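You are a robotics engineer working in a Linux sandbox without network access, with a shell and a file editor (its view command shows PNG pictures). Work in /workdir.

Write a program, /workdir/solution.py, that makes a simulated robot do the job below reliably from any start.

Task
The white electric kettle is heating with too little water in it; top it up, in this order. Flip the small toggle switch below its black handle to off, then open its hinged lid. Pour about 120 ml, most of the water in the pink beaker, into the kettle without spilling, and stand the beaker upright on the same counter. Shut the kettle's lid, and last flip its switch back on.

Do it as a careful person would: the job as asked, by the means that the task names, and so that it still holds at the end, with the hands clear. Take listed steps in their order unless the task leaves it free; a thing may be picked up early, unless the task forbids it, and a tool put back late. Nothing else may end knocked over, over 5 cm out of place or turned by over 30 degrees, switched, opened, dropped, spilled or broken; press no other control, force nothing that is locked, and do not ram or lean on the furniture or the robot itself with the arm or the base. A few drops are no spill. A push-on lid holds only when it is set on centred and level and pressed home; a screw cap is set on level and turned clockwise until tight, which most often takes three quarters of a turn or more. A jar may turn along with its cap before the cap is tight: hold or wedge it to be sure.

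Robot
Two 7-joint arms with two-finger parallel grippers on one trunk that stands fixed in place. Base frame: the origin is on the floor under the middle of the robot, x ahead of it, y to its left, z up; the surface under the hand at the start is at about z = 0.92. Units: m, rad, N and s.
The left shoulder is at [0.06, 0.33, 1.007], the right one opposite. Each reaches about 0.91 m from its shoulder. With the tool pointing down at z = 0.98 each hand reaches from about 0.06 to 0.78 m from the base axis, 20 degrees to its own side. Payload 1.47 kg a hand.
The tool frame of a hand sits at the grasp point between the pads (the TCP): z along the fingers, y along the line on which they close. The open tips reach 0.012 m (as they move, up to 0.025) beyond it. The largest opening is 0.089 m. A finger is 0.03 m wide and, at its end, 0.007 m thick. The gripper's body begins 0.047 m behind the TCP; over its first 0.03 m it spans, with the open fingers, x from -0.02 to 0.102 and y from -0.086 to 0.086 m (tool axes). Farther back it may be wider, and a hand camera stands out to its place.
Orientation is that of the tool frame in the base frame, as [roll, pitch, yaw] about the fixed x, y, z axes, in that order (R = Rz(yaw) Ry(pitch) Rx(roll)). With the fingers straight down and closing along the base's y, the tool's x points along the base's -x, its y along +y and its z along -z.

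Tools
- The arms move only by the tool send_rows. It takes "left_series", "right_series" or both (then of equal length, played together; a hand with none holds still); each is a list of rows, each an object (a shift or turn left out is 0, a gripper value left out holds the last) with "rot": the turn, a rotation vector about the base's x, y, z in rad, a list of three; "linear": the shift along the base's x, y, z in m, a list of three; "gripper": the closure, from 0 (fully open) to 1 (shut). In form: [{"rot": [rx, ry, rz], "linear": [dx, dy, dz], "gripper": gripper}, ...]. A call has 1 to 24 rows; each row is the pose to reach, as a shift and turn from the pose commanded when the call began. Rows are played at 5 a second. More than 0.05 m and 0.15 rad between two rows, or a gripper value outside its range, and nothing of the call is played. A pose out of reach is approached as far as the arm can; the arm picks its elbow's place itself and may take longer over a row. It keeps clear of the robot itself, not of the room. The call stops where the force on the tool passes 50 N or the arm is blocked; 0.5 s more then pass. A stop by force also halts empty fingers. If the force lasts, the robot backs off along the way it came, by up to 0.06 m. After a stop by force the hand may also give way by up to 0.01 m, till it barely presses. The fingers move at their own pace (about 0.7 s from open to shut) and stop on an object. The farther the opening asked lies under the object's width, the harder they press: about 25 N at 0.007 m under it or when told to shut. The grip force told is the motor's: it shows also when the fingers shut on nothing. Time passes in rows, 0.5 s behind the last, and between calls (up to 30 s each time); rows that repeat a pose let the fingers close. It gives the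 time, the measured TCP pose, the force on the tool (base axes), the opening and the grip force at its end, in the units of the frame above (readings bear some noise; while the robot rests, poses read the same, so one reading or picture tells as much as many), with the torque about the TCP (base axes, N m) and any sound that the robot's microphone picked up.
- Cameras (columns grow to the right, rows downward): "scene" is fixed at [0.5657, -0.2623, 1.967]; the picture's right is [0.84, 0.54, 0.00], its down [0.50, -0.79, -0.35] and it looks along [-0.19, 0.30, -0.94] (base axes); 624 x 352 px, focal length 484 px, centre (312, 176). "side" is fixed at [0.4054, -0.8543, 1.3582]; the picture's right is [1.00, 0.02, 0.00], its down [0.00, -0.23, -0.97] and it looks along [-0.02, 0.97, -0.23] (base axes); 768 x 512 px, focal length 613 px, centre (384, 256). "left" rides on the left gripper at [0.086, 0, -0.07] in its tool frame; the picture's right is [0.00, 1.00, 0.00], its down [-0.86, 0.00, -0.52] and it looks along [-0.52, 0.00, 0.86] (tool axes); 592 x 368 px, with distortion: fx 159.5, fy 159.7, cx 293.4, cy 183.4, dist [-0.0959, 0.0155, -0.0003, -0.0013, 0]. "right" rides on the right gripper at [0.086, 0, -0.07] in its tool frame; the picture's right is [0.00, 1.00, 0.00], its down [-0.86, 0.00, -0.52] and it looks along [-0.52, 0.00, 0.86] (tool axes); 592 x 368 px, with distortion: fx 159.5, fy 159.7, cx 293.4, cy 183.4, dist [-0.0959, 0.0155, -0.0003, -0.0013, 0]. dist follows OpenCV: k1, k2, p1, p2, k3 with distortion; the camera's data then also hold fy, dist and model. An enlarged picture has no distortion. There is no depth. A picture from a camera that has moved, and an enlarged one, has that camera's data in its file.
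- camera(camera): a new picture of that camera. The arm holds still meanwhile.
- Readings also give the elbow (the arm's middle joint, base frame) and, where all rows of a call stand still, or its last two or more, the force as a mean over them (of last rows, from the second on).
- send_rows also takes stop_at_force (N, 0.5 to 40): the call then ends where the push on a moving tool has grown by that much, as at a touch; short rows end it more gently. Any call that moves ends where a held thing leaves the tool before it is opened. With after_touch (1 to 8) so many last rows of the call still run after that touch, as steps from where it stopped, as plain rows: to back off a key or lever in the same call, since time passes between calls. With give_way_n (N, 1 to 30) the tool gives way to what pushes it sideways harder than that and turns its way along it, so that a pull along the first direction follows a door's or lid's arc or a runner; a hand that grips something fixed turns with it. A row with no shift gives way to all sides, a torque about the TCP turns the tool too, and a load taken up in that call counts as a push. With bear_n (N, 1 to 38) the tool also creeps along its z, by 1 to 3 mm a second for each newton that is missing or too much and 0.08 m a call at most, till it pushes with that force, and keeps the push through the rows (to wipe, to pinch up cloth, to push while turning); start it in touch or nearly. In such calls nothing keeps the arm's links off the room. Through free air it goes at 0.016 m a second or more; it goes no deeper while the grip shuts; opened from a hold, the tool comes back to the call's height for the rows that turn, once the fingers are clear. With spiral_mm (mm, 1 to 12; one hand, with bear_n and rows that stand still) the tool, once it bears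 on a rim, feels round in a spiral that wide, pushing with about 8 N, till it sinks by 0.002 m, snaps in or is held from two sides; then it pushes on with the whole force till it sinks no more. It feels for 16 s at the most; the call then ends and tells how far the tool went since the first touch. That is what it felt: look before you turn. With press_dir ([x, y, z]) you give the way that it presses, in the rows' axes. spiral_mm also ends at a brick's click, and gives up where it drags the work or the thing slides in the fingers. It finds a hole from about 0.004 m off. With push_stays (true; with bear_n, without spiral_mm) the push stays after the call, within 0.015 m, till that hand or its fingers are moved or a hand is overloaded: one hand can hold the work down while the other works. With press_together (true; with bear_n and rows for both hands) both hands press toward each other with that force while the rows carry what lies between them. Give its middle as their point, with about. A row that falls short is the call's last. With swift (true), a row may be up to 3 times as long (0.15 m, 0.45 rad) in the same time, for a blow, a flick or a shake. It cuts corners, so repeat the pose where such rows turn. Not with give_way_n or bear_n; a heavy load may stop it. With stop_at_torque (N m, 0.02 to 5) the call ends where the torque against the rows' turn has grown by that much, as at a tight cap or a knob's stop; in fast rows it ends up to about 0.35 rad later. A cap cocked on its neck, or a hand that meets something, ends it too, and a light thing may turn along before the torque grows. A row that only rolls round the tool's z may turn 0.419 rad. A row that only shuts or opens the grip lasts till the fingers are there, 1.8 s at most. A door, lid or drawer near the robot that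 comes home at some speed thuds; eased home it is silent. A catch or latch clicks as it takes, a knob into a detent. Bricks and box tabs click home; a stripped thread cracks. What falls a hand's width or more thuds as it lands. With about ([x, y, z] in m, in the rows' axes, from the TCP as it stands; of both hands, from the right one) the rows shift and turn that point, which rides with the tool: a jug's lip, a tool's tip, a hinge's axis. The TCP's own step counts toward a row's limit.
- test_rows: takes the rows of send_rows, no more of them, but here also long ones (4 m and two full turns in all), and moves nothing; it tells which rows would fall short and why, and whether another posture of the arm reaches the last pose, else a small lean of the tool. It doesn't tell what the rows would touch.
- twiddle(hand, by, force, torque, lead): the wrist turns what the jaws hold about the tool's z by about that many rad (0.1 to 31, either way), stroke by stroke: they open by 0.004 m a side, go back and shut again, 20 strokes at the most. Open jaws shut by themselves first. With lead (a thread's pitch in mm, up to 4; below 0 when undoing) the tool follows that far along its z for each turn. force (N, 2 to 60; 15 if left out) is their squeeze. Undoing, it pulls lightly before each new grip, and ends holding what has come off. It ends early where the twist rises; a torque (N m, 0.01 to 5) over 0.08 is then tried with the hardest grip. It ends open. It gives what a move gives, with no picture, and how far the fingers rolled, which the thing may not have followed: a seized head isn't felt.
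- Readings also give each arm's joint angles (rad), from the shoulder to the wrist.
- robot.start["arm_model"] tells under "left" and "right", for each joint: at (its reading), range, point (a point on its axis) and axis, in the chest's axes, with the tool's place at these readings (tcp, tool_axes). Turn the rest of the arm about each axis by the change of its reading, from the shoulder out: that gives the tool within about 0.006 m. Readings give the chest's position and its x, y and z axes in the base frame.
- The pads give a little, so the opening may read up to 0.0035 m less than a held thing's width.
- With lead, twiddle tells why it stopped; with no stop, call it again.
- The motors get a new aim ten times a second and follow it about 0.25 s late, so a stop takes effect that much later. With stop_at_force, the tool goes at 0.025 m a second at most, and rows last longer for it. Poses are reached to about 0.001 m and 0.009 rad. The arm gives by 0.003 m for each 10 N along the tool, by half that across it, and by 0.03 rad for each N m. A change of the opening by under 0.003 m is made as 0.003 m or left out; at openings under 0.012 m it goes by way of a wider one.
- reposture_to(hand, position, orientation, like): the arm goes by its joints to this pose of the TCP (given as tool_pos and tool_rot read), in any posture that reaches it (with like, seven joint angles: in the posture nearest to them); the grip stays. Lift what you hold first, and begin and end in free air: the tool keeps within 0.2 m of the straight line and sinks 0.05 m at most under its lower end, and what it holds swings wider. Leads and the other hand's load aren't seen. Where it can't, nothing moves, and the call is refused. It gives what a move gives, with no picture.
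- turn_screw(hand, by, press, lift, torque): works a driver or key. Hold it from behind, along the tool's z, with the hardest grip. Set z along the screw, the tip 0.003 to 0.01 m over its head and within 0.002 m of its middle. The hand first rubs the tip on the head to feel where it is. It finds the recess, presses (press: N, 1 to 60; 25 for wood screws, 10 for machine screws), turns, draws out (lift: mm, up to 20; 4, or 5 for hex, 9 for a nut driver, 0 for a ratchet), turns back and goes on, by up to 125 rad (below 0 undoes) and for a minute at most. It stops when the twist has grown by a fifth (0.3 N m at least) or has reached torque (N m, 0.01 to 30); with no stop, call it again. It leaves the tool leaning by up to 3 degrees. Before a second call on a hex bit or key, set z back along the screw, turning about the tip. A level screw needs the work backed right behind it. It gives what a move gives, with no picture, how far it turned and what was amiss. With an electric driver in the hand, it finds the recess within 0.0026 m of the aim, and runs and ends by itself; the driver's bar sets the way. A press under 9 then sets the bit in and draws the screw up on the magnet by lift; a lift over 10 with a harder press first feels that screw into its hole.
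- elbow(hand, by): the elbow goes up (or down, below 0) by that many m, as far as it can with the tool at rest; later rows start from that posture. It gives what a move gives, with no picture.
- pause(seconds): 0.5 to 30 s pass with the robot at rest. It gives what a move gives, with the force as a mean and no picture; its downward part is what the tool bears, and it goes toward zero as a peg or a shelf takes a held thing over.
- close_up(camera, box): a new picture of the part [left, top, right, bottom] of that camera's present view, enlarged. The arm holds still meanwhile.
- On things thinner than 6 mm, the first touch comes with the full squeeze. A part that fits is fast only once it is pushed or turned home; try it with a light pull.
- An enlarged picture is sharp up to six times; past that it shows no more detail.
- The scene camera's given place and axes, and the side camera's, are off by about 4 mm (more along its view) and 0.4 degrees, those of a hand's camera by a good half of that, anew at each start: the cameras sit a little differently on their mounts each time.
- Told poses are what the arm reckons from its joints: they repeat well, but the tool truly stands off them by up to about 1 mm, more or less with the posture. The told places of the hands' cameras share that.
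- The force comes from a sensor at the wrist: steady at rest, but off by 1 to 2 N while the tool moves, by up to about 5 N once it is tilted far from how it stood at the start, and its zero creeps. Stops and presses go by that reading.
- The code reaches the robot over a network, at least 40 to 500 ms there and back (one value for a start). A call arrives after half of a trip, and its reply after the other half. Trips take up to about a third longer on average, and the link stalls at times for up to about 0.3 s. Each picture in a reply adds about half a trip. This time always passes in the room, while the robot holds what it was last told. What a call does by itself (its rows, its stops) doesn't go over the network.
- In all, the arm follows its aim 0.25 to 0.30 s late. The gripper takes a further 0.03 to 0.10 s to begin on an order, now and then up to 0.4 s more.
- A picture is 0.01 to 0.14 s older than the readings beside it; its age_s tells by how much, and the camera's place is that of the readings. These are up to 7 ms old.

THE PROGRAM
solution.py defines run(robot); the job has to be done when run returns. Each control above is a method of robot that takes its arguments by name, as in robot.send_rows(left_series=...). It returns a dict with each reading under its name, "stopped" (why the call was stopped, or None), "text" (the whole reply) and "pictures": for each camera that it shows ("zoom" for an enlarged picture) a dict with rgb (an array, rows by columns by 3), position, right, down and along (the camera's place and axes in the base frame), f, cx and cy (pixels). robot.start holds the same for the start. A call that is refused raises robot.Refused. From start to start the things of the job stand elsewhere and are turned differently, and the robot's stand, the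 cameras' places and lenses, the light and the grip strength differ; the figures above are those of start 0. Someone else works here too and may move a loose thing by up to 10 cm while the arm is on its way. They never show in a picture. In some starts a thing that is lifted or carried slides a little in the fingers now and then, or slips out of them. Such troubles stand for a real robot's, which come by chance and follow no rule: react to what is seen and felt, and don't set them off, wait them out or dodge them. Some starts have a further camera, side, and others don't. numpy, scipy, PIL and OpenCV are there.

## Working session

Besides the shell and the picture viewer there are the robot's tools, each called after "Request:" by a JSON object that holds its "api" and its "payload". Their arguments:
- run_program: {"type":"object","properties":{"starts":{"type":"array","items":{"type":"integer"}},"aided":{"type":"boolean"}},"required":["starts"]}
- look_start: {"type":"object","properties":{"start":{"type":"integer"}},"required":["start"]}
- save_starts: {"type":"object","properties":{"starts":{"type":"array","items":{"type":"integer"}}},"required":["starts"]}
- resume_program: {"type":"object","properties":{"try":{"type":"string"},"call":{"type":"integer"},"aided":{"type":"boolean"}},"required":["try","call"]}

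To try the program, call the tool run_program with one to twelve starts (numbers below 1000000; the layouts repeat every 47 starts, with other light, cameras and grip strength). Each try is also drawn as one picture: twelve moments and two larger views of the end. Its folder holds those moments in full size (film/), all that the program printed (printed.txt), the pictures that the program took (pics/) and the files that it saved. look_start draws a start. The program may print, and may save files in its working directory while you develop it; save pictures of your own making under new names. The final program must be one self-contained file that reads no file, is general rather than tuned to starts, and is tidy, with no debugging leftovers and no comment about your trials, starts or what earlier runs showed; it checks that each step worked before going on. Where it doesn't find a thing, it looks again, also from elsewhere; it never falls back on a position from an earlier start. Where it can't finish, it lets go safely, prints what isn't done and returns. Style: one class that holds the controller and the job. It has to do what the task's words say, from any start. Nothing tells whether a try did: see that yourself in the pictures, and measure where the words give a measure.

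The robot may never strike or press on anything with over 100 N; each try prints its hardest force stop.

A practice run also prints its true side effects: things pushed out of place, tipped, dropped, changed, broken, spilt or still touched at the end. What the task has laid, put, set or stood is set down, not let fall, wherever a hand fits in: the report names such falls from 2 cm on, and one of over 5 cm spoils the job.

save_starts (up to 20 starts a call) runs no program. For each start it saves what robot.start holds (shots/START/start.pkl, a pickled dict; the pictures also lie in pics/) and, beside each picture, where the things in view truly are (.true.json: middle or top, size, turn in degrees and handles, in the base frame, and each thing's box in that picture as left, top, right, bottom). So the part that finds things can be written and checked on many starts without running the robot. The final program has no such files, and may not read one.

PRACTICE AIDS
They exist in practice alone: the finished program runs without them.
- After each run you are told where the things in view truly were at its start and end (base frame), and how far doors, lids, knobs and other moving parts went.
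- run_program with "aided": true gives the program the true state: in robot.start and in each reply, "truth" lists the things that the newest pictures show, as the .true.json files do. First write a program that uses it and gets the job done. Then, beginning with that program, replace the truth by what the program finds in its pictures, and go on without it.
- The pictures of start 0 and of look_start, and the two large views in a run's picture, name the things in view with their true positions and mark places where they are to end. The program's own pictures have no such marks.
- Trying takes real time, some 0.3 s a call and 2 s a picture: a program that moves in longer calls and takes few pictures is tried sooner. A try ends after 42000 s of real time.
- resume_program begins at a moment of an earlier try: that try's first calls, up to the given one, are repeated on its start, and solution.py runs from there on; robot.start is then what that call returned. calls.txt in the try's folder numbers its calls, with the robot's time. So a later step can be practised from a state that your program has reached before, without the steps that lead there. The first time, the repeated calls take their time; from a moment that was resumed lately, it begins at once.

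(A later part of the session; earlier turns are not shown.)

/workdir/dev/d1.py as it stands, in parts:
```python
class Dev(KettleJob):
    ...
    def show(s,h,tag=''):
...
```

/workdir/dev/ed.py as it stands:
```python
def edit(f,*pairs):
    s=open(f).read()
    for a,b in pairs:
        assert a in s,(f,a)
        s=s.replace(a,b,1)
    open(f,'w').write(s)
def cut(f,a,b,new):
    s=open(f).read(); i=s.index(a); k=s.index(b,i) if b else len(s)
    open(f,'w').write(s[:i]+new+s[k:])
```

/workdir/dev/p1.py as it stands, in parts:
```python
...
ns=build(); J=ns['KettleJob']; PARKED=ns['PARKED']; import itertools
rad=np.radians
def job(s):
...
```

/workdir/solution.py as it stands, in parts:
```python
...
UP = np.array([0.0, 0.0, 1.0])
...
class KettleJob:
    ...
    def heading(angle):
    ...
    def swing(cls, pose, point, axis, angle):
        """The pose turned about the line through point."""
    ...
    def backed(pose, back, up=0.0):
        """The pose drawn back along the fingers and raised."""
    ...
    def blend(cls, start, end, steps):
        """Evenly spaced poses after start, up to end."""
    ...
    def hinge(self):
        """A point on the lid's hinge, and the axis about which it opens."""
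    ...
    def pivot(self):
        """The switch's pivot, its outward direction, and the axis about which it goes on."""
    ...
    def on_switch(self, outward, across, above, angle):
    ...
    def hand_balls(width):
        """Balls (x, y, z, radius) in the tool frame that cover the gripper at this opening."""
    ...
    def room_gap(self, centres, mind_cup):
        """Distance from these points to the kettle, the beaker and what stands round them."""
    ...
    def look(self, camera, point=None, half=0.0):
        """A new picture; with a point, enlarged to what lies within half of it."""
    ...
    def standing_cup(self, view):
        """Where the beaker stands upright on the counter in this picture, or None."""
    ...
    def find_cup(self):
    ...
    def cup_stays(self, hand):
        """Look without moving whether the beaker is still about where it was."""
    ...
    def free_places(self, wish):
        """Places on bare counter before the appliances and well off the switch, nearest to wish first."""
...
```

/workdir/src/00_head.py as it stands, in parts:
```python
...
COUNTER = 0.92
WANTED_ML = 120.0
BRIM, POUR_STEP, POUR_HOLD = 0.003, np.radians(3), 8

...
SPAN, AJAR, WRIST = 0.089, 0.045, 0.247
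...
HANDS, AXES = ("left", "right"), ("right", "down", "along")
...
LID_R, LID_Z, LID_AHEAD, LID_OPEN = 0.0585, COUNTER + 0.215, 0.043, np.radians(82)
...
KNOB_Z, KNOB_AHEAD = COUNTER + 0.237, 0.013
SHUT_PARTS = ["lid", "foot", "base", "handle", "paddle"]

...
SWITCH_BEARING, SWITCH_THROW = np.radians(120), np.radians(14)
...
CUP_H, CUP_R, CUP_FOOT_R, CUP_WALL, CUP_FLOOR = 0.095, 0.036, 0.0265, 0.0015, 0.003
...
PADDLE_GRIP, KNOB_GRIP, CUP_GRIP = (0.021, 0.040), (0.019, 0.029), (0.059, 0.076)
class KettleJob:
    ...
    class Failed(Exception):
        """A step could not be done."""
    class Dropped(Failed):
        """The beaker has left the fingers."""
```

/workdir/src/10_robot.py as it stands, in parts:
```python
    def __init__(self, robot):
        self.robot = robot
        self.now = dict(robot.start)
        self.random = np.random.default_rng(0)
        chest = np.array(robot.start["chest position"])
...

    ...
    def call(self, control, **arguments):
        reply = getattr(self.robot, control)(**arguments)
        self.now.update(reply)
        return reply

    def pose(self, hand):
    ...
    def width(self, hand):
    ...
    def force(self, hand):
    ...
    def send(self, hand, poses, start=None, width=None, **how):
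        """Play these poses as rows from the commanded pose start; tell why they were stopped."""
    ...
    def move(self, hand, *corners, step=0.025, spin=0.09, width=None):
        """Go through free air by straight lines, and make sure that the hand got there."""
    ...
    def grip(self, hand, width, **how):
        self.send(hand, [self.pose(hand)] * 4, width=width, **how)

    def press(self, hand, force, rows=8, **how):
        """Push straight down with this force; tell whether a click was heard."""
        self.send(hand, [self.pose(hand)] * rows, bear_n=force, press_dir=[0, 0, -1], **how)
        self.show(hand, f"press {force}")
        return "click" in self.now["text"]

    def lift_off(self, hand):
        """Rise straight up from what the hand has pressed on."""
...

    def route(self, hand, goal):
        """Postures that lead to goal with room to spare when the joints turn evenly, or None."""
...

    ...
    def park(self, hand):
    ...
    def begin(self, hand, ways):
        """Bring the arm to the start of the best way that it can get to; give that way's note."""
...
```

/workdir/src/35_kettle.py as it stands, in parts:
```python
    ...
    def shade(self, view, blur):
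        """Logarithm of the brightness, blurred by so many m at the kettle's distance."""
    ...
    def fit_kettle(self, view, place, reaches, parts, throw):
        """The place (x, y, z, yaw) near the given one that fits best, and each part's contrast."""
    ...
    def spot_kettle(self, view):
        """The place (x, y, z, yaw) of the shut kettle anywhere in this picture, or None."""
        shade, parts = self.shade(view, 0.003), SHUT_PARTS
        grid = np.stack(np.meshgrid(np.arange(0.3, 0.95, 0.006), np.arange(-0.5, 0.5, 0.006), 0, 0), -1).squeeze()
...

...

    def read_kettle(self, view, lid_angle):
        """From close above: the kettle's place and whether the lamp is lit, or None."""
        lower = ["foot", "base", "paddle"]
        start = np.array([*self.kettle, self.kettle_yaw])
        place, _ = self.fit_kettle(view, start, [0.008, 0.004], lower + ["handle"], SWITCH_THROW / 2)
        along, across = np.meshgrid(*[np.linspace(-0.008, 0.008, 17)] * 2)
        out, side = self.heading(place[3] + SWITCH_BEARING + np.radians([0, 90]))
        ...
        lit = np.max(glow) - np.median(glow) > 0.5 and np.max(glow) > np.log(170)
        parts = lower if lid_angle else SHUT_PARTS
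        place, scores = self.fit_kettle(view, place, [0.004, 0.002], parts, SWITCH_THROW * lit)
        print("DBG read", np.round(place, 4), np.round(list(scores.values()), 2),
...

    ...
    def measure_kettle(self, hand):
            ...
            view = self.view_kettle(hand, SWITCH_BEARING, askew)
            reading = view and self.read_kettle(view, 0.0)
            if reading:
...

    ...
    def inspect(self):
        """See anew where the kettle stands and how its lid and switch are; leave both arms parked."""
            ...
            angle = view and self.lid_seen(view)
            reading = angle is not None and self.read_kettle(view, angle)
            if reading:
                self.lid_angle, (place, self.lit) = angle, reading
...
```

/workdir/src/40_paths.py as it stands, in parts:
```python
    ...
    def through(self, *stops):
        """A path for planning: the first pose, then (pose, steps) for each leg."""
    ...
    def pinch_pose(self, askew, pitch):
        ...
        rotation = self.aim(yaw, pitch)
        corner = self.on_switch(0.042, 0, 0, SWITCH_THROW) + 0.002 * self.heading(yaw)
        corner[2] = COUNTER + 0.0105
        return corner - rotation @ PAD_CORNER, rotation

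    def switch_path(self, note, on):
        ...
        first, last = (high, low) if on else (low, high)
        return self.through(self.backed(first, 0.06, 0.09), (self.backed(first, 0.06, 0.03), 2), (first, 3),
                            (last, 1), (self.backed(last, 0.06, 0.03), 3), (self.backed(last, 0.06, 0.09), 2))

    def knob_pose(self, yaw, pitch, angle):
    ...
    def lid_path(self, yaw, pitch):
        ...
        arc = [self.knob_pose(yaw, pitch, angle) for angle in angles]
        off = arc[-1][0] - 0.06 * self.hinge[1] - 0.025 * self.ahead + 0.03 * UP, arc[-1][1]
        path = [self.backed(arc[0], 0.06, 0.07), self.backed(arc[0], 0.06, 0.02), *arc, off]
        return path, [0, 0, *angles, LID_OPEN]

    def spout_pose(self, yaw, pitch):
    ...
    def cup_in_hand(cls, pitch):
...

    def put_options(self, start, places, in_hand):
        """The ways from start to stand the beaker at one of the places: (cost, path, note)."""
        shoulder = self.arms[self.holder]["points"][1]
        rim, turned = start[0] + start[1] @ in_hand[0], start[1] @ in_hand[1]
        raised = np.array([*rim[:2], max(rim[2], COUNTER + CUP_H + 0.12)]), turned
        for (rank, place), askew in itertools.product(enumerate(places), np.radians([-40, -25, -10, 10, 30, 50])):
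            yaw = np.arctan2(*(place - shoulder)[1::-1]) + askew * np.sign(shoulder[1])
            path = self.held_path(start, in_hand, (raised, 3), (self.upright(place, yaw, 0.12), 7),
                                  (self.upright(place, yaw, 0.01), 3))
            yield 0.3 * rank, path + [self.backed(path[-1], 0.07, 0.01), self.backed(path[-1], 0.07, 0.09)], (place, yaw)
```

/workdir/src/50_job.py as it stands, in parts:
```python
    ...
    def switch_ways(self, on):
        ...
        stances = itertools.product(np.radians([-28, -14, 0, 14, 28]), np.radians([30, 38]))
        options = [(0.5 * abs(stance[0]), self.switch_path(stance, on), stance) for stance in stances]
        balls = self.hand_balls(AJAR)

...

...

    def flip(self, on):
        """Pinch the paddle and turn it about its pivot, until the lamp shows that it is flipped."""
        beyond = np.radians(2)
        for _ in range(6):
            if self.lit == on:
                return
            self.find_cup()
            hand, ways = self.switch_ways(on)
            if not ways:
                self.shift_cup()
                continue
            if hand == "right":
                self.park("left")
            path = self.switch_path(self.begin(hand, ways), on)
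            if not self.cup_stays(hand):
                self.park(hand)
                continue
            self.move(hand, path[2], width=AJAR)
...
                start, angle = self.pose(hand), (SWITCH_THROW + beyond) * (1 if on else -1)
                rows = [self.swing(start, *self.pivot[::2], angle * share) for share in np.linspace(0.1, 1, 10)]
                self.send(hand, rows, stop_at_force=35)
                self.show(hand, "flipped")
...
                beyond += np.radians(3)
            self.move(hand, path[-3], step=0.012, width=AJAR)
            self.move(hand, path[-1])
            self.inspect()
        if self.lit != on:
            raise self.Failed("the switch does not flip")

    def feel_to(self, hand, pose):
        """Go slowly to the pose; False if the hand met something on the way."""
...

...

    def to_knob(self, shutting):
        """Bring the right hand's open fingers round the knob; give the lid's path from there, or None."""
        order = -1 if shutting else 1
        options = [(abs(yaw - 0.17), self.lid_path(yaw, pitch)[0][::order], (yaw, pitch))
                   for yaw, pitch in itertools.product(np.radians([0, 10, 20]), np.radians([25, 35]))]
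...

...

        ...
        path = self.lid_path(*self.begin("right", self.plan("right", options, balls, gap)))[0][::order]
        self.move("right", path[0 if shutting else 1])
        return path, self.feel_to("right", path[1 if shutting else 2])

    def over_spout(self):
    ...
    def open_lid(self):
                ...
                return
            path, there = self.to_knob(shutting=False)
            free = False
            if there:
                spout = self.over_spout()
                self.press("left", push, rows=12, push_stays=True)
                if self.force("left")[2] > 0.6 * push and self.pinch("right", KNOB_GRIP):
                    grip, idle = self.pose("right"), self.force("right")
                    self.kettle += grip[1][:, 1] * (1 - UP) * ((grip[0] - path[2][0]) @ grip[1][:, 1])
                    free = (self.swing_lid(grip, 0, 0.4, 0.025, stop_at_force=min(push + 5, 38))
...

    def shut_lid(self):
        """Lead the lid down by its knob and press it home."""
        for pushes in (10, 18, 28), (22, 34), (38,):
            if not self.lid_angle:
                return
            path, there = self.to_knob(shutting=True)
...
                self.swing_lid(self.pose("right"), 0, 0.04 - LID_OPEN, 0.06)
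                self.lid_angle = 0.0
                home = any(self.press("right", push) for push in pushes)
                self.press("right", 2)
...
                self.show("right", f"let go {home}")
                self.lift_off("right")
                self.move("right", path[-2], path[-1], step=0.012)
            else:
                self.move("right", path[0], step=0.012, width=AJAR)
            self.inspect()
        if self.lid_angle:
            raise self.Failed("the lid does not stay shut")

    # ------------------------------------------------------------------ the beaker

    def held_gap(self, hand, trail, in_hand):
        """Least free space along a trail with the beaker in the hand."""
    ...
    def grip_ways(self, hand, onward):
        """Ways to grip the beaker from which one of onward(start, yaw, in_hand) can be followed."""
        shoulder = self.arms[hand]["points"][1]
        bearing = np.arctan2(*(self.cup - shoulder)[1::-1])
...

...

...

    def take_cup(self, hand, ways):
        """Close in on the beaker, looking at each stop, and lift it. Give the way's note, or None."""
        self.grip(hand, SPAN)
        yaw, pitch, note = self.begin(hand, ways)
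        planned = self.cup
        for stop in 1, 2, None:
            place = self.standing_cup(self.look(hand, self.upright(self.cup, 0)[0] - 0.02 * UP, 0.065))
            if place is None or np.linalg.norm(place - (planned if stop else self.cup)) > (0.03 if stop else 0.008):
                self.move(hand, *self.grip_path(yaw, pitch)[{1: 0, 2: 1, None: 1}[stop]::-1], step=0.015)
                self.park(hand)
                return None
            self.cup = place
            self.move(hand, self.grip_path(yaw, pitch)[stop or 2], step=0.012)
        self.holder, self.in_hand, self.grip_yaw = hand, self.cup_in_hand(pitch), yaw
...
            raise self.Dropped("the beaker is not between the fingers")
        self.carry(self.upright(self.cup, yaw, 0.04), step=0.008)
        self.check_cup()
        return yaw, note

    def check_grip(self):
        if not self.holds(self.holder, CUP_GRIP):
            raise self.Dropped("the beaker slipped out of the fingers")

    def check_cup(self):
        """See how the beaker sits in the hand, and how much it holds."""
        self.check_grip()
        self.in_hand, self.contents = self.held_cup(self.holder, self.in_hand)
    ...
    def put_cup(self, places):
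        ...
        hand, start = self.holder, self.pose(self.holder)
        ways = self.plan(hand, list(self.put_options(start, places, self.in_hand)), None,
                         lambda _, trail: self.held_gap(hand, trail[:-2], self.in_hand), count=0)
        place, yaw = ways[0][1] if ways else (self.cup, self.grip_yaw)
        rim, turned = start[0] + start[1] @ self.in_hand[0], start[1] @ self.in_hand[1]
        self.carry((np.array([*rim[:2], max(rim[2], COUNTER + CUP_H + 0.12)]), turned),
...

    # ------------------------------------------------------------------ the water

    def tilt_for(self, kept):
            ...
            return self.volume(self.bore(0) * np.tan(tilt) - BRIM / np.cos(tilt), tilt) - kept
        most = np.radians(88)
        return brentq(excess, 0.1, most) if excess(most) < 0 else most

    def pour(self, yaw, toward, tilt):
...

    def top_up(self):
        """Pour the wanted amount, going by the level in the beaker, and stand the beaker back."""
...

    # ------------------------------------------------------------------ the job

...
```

```bash
cd /workdir; cat > dev/e.py <<'EOF'
import sys; sys.path.insert(0,'dev')
from ed import *
edit('src/10_robot.py',
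('''        self.now.update(reply)
''','''        self.now.update(reply)
        self.clicks += "click" in reply["text"].partition("heard:")[2]
'''),
('''        self.now = dict(robot.start)
''','''        self.now, self.clicks = dict(robot.start), 0
'''),
('''        """Push straight down with this force; tell whether a click was heard."""
        self.send(hand, [self.pose(hand)] * rows, bear_n=force, press_dir=[0, 0, -1], **how)
        self.show(hand, f"press {force}")
        return "click" in self.now["text"]
''','''        """Push straight down with this force."""
        self.send(hand, [self.pose(hand)] * rows, bear_n=force, press_dir=[0, 0, -1], **how)
        self.show(hand, f"press {force}")
'''),
('''        self.send(hand, [self.pose(hand)] * 4, width=width, **how)
''','''        if abs(self.width(hand) - width) > 0.002:
            self.send(hand, [self.pose(hand)] * 4, width=width, **how)
'''))
edit('src/35_kettle.py',
('''    def read_kettle(self, view, lid_angle):
        """From close above: the kettle's place and whether the lamp is lit, or None."""
        lower = ["foot", "base", "paddle"]
        start = np.array([*self.kettle, self.kettle_yaw])
        place, _ = self.fit_kettle(view, start, [0.008, 0.004], lower + ["handle"], SWITCH_THROW / 2)
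''','''    def read_kettle(self, view, parts):
        """From close above: the kettle's place and whether the lamp is lit, or None."""
        start = np.array([*self.kettle, self.kettle_yaw])
        place, _ = self.fit_kettle(view, start, [0.008, 0.004], parts, SWITCH_THROW / 2)
'''),
('''        parts = lower if lid_angle else SHUT_PARTS
''',''),
('self.read_kettle(view, 0.0)','self.read_kettle(view, PARTS)'),
('''            reading = angle is not None and self.read_kettle(view, angle)
''','''            parts = ["foot", "paddle"] + ([] if angle else ["lid", "handle"])
            reading = angle is not None and self.read_kettle(view, parts)
'''),
('shade, parts = self.shade(view, 0.003), SHUT_PARTS','shade, parts = self.shade(view, 0.003), PARTS'))
edit('src/00_head.py',('SHUT_PARTS = ','PARTS = '),('BRIM, POUR_STEP, POUR_HOLD = 0.003,','BRIM, POUR_STEP, POUR_HOLD = 0.004,'))
edit('src/40_paths.py',
('''        corner = self.on_switch(0.042, 0, 0, SWITCH_THROW) + 0.002 * self.heading(yaw)
''','''        overlap = -0.008 if askew else 0.002  # held askew over its length, it would turn the kettle
        corner = self.on_switch(0.042, 0, 0, SWITCH_THROW) + overlap * self.heading(yaw)
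'''),
('''        return self.through(self.backed(first, 0.06, 0.09), (self.backed(first, 0.06, 0.03), 2), (first, 3),
                            (last, 1), (self.backed(last, 0.06, 0.03), 3), (self.backed(last, 0.06, 0.09), 2))
''','''        return self.through(self.backed(first, 0.06, 0.09), (self.backed(first, 0.04, 0.012), 3),
                            (first, 2), (last, 1), (self.backed(last, 0.04, 0.012), 2),
                            (self.backed(last, 0.06, 0.09), 3))
'''),
('''        rim, turned = start[0] + start[1] @ in_hand[0], start[1] @ in_hand[1]
        raised = np.array([*rim[:2], max(rim[2], COUNTER + CUP_H + 0.12)]), turned
''',''),
('''            path = self.held_path(start, in_hand, (raised, 3), (self.upright(place, yaw, 0.12), 7),
                                  (self.upright(place, yaw, 0.01), 3))
''','''            path = self.held_path(start, in_hand, (self.upright(place, yaw, 0.06), 10),
                                  (self.upright(place, yaw, 0.01), 2))
'''))
cut('src/50_job.py','    def flip(self','    def feel_to','''    def flip(self, on):
        """Pinch the paddle and turn it about its pivot, until the lamp shows that it is flipped."""
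        beyond = np.radians(2)
        for _ in range(8):
            if self.lit == on:
                return
            self.find_cup()
            hand, ways = self.switch_ways(on)
            if not ways:
                self.shift_cup()
                continue
            self.park("left" if hand == "right" else "right")
            path = self.switch_path(self.begin(hand, ways), on)
            if not self.cup_stays(hand):
                continue
            self.move(hand, path[3], width=AJAR)
            if self.feel_to(hand, path[5]) and self.pinch(hand, PADDLE_GRIP):
                start, angle = self.pose(hand), (SWITCH_THROW + beyond) * (1 if on else -1)
                turns = np.linspace(0.1, 1, 10) * angle
                self.send(hand, [self.swing(start, *self.pivot[::2], turn) for turn in turns],
                          stop_at_force=35)
                self.show(hand, "flipped")
                beyond += np.radians(3)
            self.grip(hand, AJAR)
            self.move(hand, path[-4], step=0.012)
            self.move(hand, path[-1])
            self.inspect()
        if self.lit != on:
            raise self.Failed("the switch does not flip")

''')
edit('src/50_job.py',('options = [(0.5 * abs(stance[0]), self','options = [(bool(stance[0]) + 0.5 * abs(stance[0]), self'))
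cut('src/50_job.py','    def to_knob','        options = [(abs(yaw','''    def to_knob(self):
        """Open the right hand's fingers round the knob; give the lid's path, and if they got there."""
        order = -1 if self.lid_angle else 1
''')
edit('src/50_job.py',
('''        self.move("right", path[0 if shutting else 1])
        return path, self.feel_to("right", path[1 if shutting else 2])
''','''        near, knob = path[:2] if self.lid_angle else path[1:3]
        self.move("right", near)
        return path[::order], self.feel_to("right", knob)
'''),
('self.to_knob(shutting=False)','self.to_knob()'),
('''                spout = self.over_spout()
''','''                spout = self.over_spout()
                unloaded = self.force("left")
'''),
('if self.force("left")[2] > 0.6 * push and','if (self.force("left") - unloaded)[2] > 0.5 * push and'))
cut('src/50_job.py','    def shut_lid','    # ------------------------------------------------------------------ the beaker','''    def shut_lid(self):
        """Lead the lid down by its knob and press it home, until its catch is heard."""
        clicks = self.clicks
        for _ in range(3):
            path, there = self.to_knob()
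            if there and self.pinch("right", KNOB_GRIP):
                if self.lid_angle:
                    self.swing_lid(self.pose("right"), 0, 0.04 - LID_OPEN, 0.06)
                    self.lid_angle = 0.0
                for push in 12, 20, 29, 38:
                    self.press("right", push)
                    if self.clicks > clicks:
                        break
                self.press("right", 8)
                self.grip("right", AJAR)
                self.lift_off("right")
            self.grip("right", AJAR)
            self.move("right", *(path[-1:] if self.lid_angle else path[1::-1]), step=0.012)
            self.inspect()
            if self.clicks > clicks and not self.lid_angle:
                return
        raise self.Failed("the lid does not click shut")

''')
cut('src/50_job.py','    def take_cup','    def check_grip','''    def take_cup(self, hand, ways):
        """Close in on the beaker, looking at each stop, and lift it. Give the way's note, or None."""
        self.grip(hand, SPAN)
        yaw, pitch, note = self.begin(hand, ways)
        for stop, leeway in enumerate([0.03, 0.015, 0.008]):
            place = self.standing_cup(self.look(hand, self.upright(self.cup, 0, -0.02)[0], 0.065))
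            if place is None or np.linalg.norm(place - self.cup) > leeway:
                self.move(hand, *self.grip_path(yaw, pitch)[min(stop, 1)::-1], step=0.015)
                if place is None:
                    self.park(hand)
                return None
            self.cup = place
            goal = self.grip_path(yaw, pitch)[min(stop + 1, 2)]
            if np.linalg.norm(goal[0] - self.pose(hand)[0]) > 0.002:
                self.move(hand, goal, step=0.015)
        self.holder, self.in_hand, self.grip_yaw = hand, self.cup_in_hand(pitch), yaw
        if not self.pinch(hand, CUP_GRIP):
            raise self.Dropped("the beaker is not between the fingers")
        self.carry(self.upright(self.cup, yaw, 0.06), step=0.012)
        self.check_cup()
        return note

''')
cut('src/50_job.py','        rim, turned = start[0] + start[1] @ self.in_hand[0]','    # ------------------------------------------------------------------ the water','''        self.carry(self.upright(place, yaw, 0.06))
        self.check_cup()
        self.carry(self.upright(place, yaw, 0.006), step=0.012)
        low = self.holding(self.upright(place, yaw, -0.008), self.in_hand)
        self.send(hand, self.blend(self.pose(hand), low, 14), stop_at_force=3.5)
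        self.show(hand, "stood")
        self.cup = place
        self.release()

    def release(self):
        hand, self.holder, self.in_hand = self.holder, None, None
        self.grip(hand, SPAN)
        pose = self.pose(hand)
        self.move(hand, self.backed(pose, 0.07, 0.01), self.backed(pose, 0.07, 0.09), step=0.018)

    def shift_cup(self):
        """Stand the beaker where it is off the switch and within the left hand's reach."""
        places = self.free_places(self.kettle)
        for hand in HANDS:
            if not places or hand == "right":
                self.park("left")
                places = self.free_places(self.kettle)
            ways = self.grip_ways(hand, lambda start, _, in_hand:
                                  self.put_options(hand, start, places[:2], in_hand))
            if ways:
                break
        else:
            raise self.Failed("the beaker can't be moved out of the way")
        try:
            if self.take_cup(hand, ways):
                self.put_cup(places)
        except self.Dropped:
            self.release()

''')
edit('src/40_paths.py',('def put_options(self, start, places, in_hand):','def put_options(self, hand, start, places, in_hand):'),('self.arms[self.holder]["points"][1]','self.arms[hand]["points"][1]'))
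edit('src/50_job.py',('self.put_options(start, places, self.in_hand)','self.put_options(hand, start, places, self.in_hand)'))
cut('src/50_job.py','    def top_up','    # ------------------------------------------------------------------ the job','''    def fill(self, yaw, toward):
        """Pour what is still wanted out of the held beaker, going by the level in it."""
        levels = [self.contents]
        for poses in ([self.upright(self.cup, self.grip_yaw, 0.16), self.waiting(yaw)],
                      [self.pouring(yaw, toward, 0.0)]):
            self.carry(*poses)
            self.check_cup(calm=1.5)
            levels.append(self.contents)
        before, lag = np.median(levels), 0.0
        for _ in range(3):
            if self.poured > WANTED_ML - SHORT_ML or before < 5:
                break
            tilt = min(self.tilt_for(before - WANTED_ML + self.poured) + lag, MOST_TILT)
            self.carry(self.pouring(yaw, toward, 0.0))
            self.pour(yaw, toward, tilt)
            self.check_cup(calm=1.5)
            print("DBG poured", levels, self.contents, np.degrees(tilt))
            self.poured += before - self.contents
            before, lag = self.contents, np.clip(tilt - self.tilt_for(self.contents), 0, 0.1)
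        self.carry(self.waiting(yaw))

    def top_up(self):
        """Fetch the beaker, pour, and see that it stands on the counter again."""
        for _ in range(8):
            for hand in HANDS:
                self.park(hand)
            self.find_cup()
            if self.poured > WANTED_ML - SHORT_ML:
                return
            places, ways = self.free_places(self.cup), self.grip_ways("left", self.pour_options)
            if not ways:
                self.shift_cup()
                continue
            try:
                stance = self.take_cup("left", ways)
                if stance:
                    print("DBG pour", np.degrees([self.grip_yaw, *stance]), self.dbg[0][:2])
                    self.fill(*stance)
                    self.put_cup(places)
            except self.Dropped:
                self.release()
        raise self.Failed(f"only {self.poured:.0f} ml are poured")

''')
edit('src/50_job.py',
('''    def check_cup(self):
        """See how the beaker sits in the hand, and how much it holds."""
''','''    def check_cup(self, calm=0.0):
        """See how the beaker sits in the hand and how much it holds, after calm seconds at rest."""
        if calm:
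            self.call("pause", seconds=calm)
'''),
('''        most = np.radians(88)
        return brentq(excess, 0.1, most) if excess(most) < 0 else most
''','''        if excess(0.1) < 0 or excess(MOST_TILT) > 0:
            return 0.1 if excess(0.1) < 0 else MOST_TILT
        return brentq(excess, 0.1, MOST_TILT)
'''))
edit('src/00_head.py',('WANTED_ML = 120.0','WANTED_ML, SHORT_ML, MOST_TILT = 120.0, 12.0, np.radians(88)'))
EOF
python dev/e.py; cat src/*.py dev/d1.py > solution.py; python -c "import solution"; sed -n '/def tilt_for/,/def pour/p' src/50_job.py; python - <<'EOF'
import sys; sys.path.insert(0,'dev')
from p1 import *
j=job(0)
for b in .002,.003,.004,.005:
    ns['BRIM']=b; print(b,[round(np.degrees(j.tilt_for(k)),1) for k in (10,20,34,44,60,100)])
EOF
```

```text
    def tilt_for(self, kept):
        """The tilt at which so many ml stay in the beaker."""
        def excess(tilt):
            return self.volume(self.bore(0) * np.tan(tilt) - BRIM / np.cos(tilt), tilt) - kept
        if excess(0.1) < 0 or excess(MOST_TILT) > 0:
            return 0.1 if excess(0.1) < 0 else MOST_TILT
        return brentq(excess, 0.1, MOST_TILT)

    def pour(self, yaw, toward, tilt):
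0.002 [np.float64(80.8), np.float64(77.4), np.float64(73.5), np.float64(71.0), np.float64(67.4), np.float64(59.2)]
0.003 [np.float64(82.0), np.float64(78.5), np.float64(74.6), np.float64(72.1), np.float64(68.4), np.float64(60.2)]
0.004 [np.float64(83.2), np.float64(79.7), np.float64(75.7), np.float64(73.2), np.float64(69.5), np.float64(61.3)]
0.005 [np.float64(84.5), np.float64(80.9), np.float64(76.8), np.float64(74.3), np.float64(70.6), np.float64(62.3)]
```

```bash
cd /workdir; cat > dev/e.py <<'EOF'
import sys; sys.path.insert(0,'dev')
from ed import *
edit('src/10_robot.py',('''    def route(self''','''    def draw_off(self, hand, width):
        """Open the fingers, then go back along them and up."""
        self.grip(hand, width)
        pose = self.pose(hand)
        self.move(hand, self.backed(pose, 0.06, 0.015), self.backed(pose, 0.06, 0.08), step=0.016)

    def route(self'''))
cut('src/50_job.py','    def shut_lid','    # ------------------------------------------------------------------ the beaker','''    def shut_lid(self):
        """Lead the lid down by its knob and press it home, until its catch is heard."""
        clicks = self.clicks
        for _ in range(3):
            held = self.to_knob()[1] and self.pinch("right", KNOB_GRIP)
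            if held and self.lid_angle:
                held = self.swing_lid(self.pose("right"), 0, 0.04 - LID_OPEN, 0.06)
            if held:
                for push in 12, 20, 29, 38:
                    self.press("right", push)
                    if self.clicks > clicks:
                        break
                self.press("right", 8)
                self.grip("right", AJAR)
                self.lift_off("right")
            self.draw_off("right", AJAR)
            self.inspect()
            if self.clicks > clicks and not self.lid_angle:
                return
        raise self.Failed("the lid does not click shut")

''')
edit('src/50_job.py',
('''        self.grip(hand, SPAN)
        pose = self.pose(hand)
        self.move(hand, self.backed(pose, 0.07, 0.01), self.backed(pose, 0.07, 0.09), step=0.018)
''','''        self.draw_off(hand, SPAN)
'''),
('''            self.grip(hand, AJAR)
            self.move(hand, path[-4], step=0.012)
            self.move(hand, path[-1])
''','''            self.draw_off(hand, AJAR)
'''),
('''                self.grip("right", AJAR)
                self.move("right", path[-1], step=0.012)
            else:
                self.move("right", path[1], path[0], step=0.012, width=AJAR)
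''','''            self.draw_off("right", AJAR)
'''),
('''        return path[::order], self.feel_to("right", knob)
''','''        return self.feel_to("right", knob)
'''),
('give the lid\'s path, and if they got there.','tell whether they got there.'),
('self.to_knob()[1] and','self.to_knob() and'),
('''            path, there = self.to_knob()
            free = False
            if there:
''','''            free = False
            if self.to_knob():
                aimed = self.pose("right")
'''),
('(grip[0] - path[2][0])','(grip[0] - aimed[0])'))
edit('src/40_paths.py',
('''        off = arc[-1][0] - 0.06 * self.hinge[1] - 0.025 * self.ahead + 0.03 * UP, arc[-1][1]
        path = [self.backed(arc[0], 0.06, 0.07), self.backed(arc[0], 0.06, 0.02), *arc, off]
        return path, [0, 0, *angles, LID_OPEN]
''','''        path = [self.backed(arc[0], 0.06, 0.08), self.backed(arc[0], 0.06, 0.015), *arc,
                self.backed(arc[-1], 0.06, 0.015), self.backed(arc[-1], 0.06, 0.08)]
        return path, [0, 0, *angles, LID_OPEN, LID_OPEN]
'''),
('''(self.backed(last, 0.04, 0.012), 2),
                            (self.backed(last, 0.06, 0.09), 3))''','''(self.backed(last, 0.06, 0.015), 3),
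                            (self.backed(last, 0.06, 0.08), 2))'''))
edit('src/50_job.py',('''        near, knob = path[:2] if self.lid_angle else path[1:3]
        self.move("right", near)
        return self.feel_to("right", knob)
''','''        self.move("right", path[1])
        return self.feel_to("right", path[2])
'''))
EOF
python dev/e.py; cat src/*.py dev/d1.py > solution.py; python -c "import solution"; cat > dev/t.py <<'EOF'
import sys; sys.path.insert(0,'dev')
from p1 import *
globals().update({k:v for k,v in ns.items() if k.isupper()})
np.set_printoptions(suppress=True,linewidth=200,precision=3)
j=job(0); j.lid_angle=LID_OPEN
for y,p in (0,25),(10,25),(10,35),(20,35):
    path,ang=j.lid_path(rad(y),rad(p)); b=j.hand_balls(.045); print(y,p,path[-3][1][:,2],path[-2][0]-path[-3][0],[round(1e3*(j.room_gap(q[0]+b[:,:3]@q[1].T,False)-b[:,3]).min(),1) for q in [path[-3]]+j.blend(path[-3],path[-2],5)+[path[-1]]])
EOF
python dev/t.py
```

```text
0 25 [ 0.906  0.419 -0.059] [-0.054 -0.025  0.019] [np.float64(6.8), np.float64(12.3), np.float64(17.8), np.float64(15.6), np.float64(10.5), np.float64(5.5), np.float64(48.9)]
10 25 [0.893 0.44  0.097] [-0.054 -0.026  0.009] [np.float64(6.8), np.float64(12.3), np.float64(17.8), np.float64(13.7), np.float64(8.4), np.float64(3.1), np.float64(32.3)]
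10 35 [0.807 0.588 0.061] [-0.048 -0.035  0.011] [np.float64(7.4), np.float64(14.7), np.float64(9.8), np.float64(2.8), np.float64(-4.3), np.float64(-11.4), np.float64(35.2)]
20 35 [0.77  0.607 0.198] [-0.046 -0.036  0.003] [np.float64(7.4), np.float64(14.7), np.float64(8.9), np.float64(1.6), np.float64(-5.7), np.float64(-13.0), np.float64(22.8)]
```

```bash
cd /workdir; sed -i 's/0.06, 0.015)/0.06, 0.03)/g' src/*.py; cat src/*.py dev/d1.py > solution.py; python dev/t.py | sed 's/np.float64//g'
```

```text
0 25 [ 0.906  0.419 -0.059] [-0.054 -0.025  0.034] [(6.8), (12.7), (18.6), (15.6), (11.3), (8.9), (48.9)]
10 25 [0.893 0.44  0.097] [-0.054 -0.026  0.024] [(6.8), (12.7), (18.6), (13.7), (8.4), (3.1), (32.3)]
10 35 [0.807 0.588 0.061] [-0.048 -0.035  0.026] [(7.4), (15.1), (9.8), (2.8), (-4.3), (-10.5), (35.2)]
20 35 [0.77  0.607 0.198] [-0.046 -0.036  0.018] [(7.4), (15.1), (8.9), (1.6), (-5.7), (-13.0), (22.8)]
```

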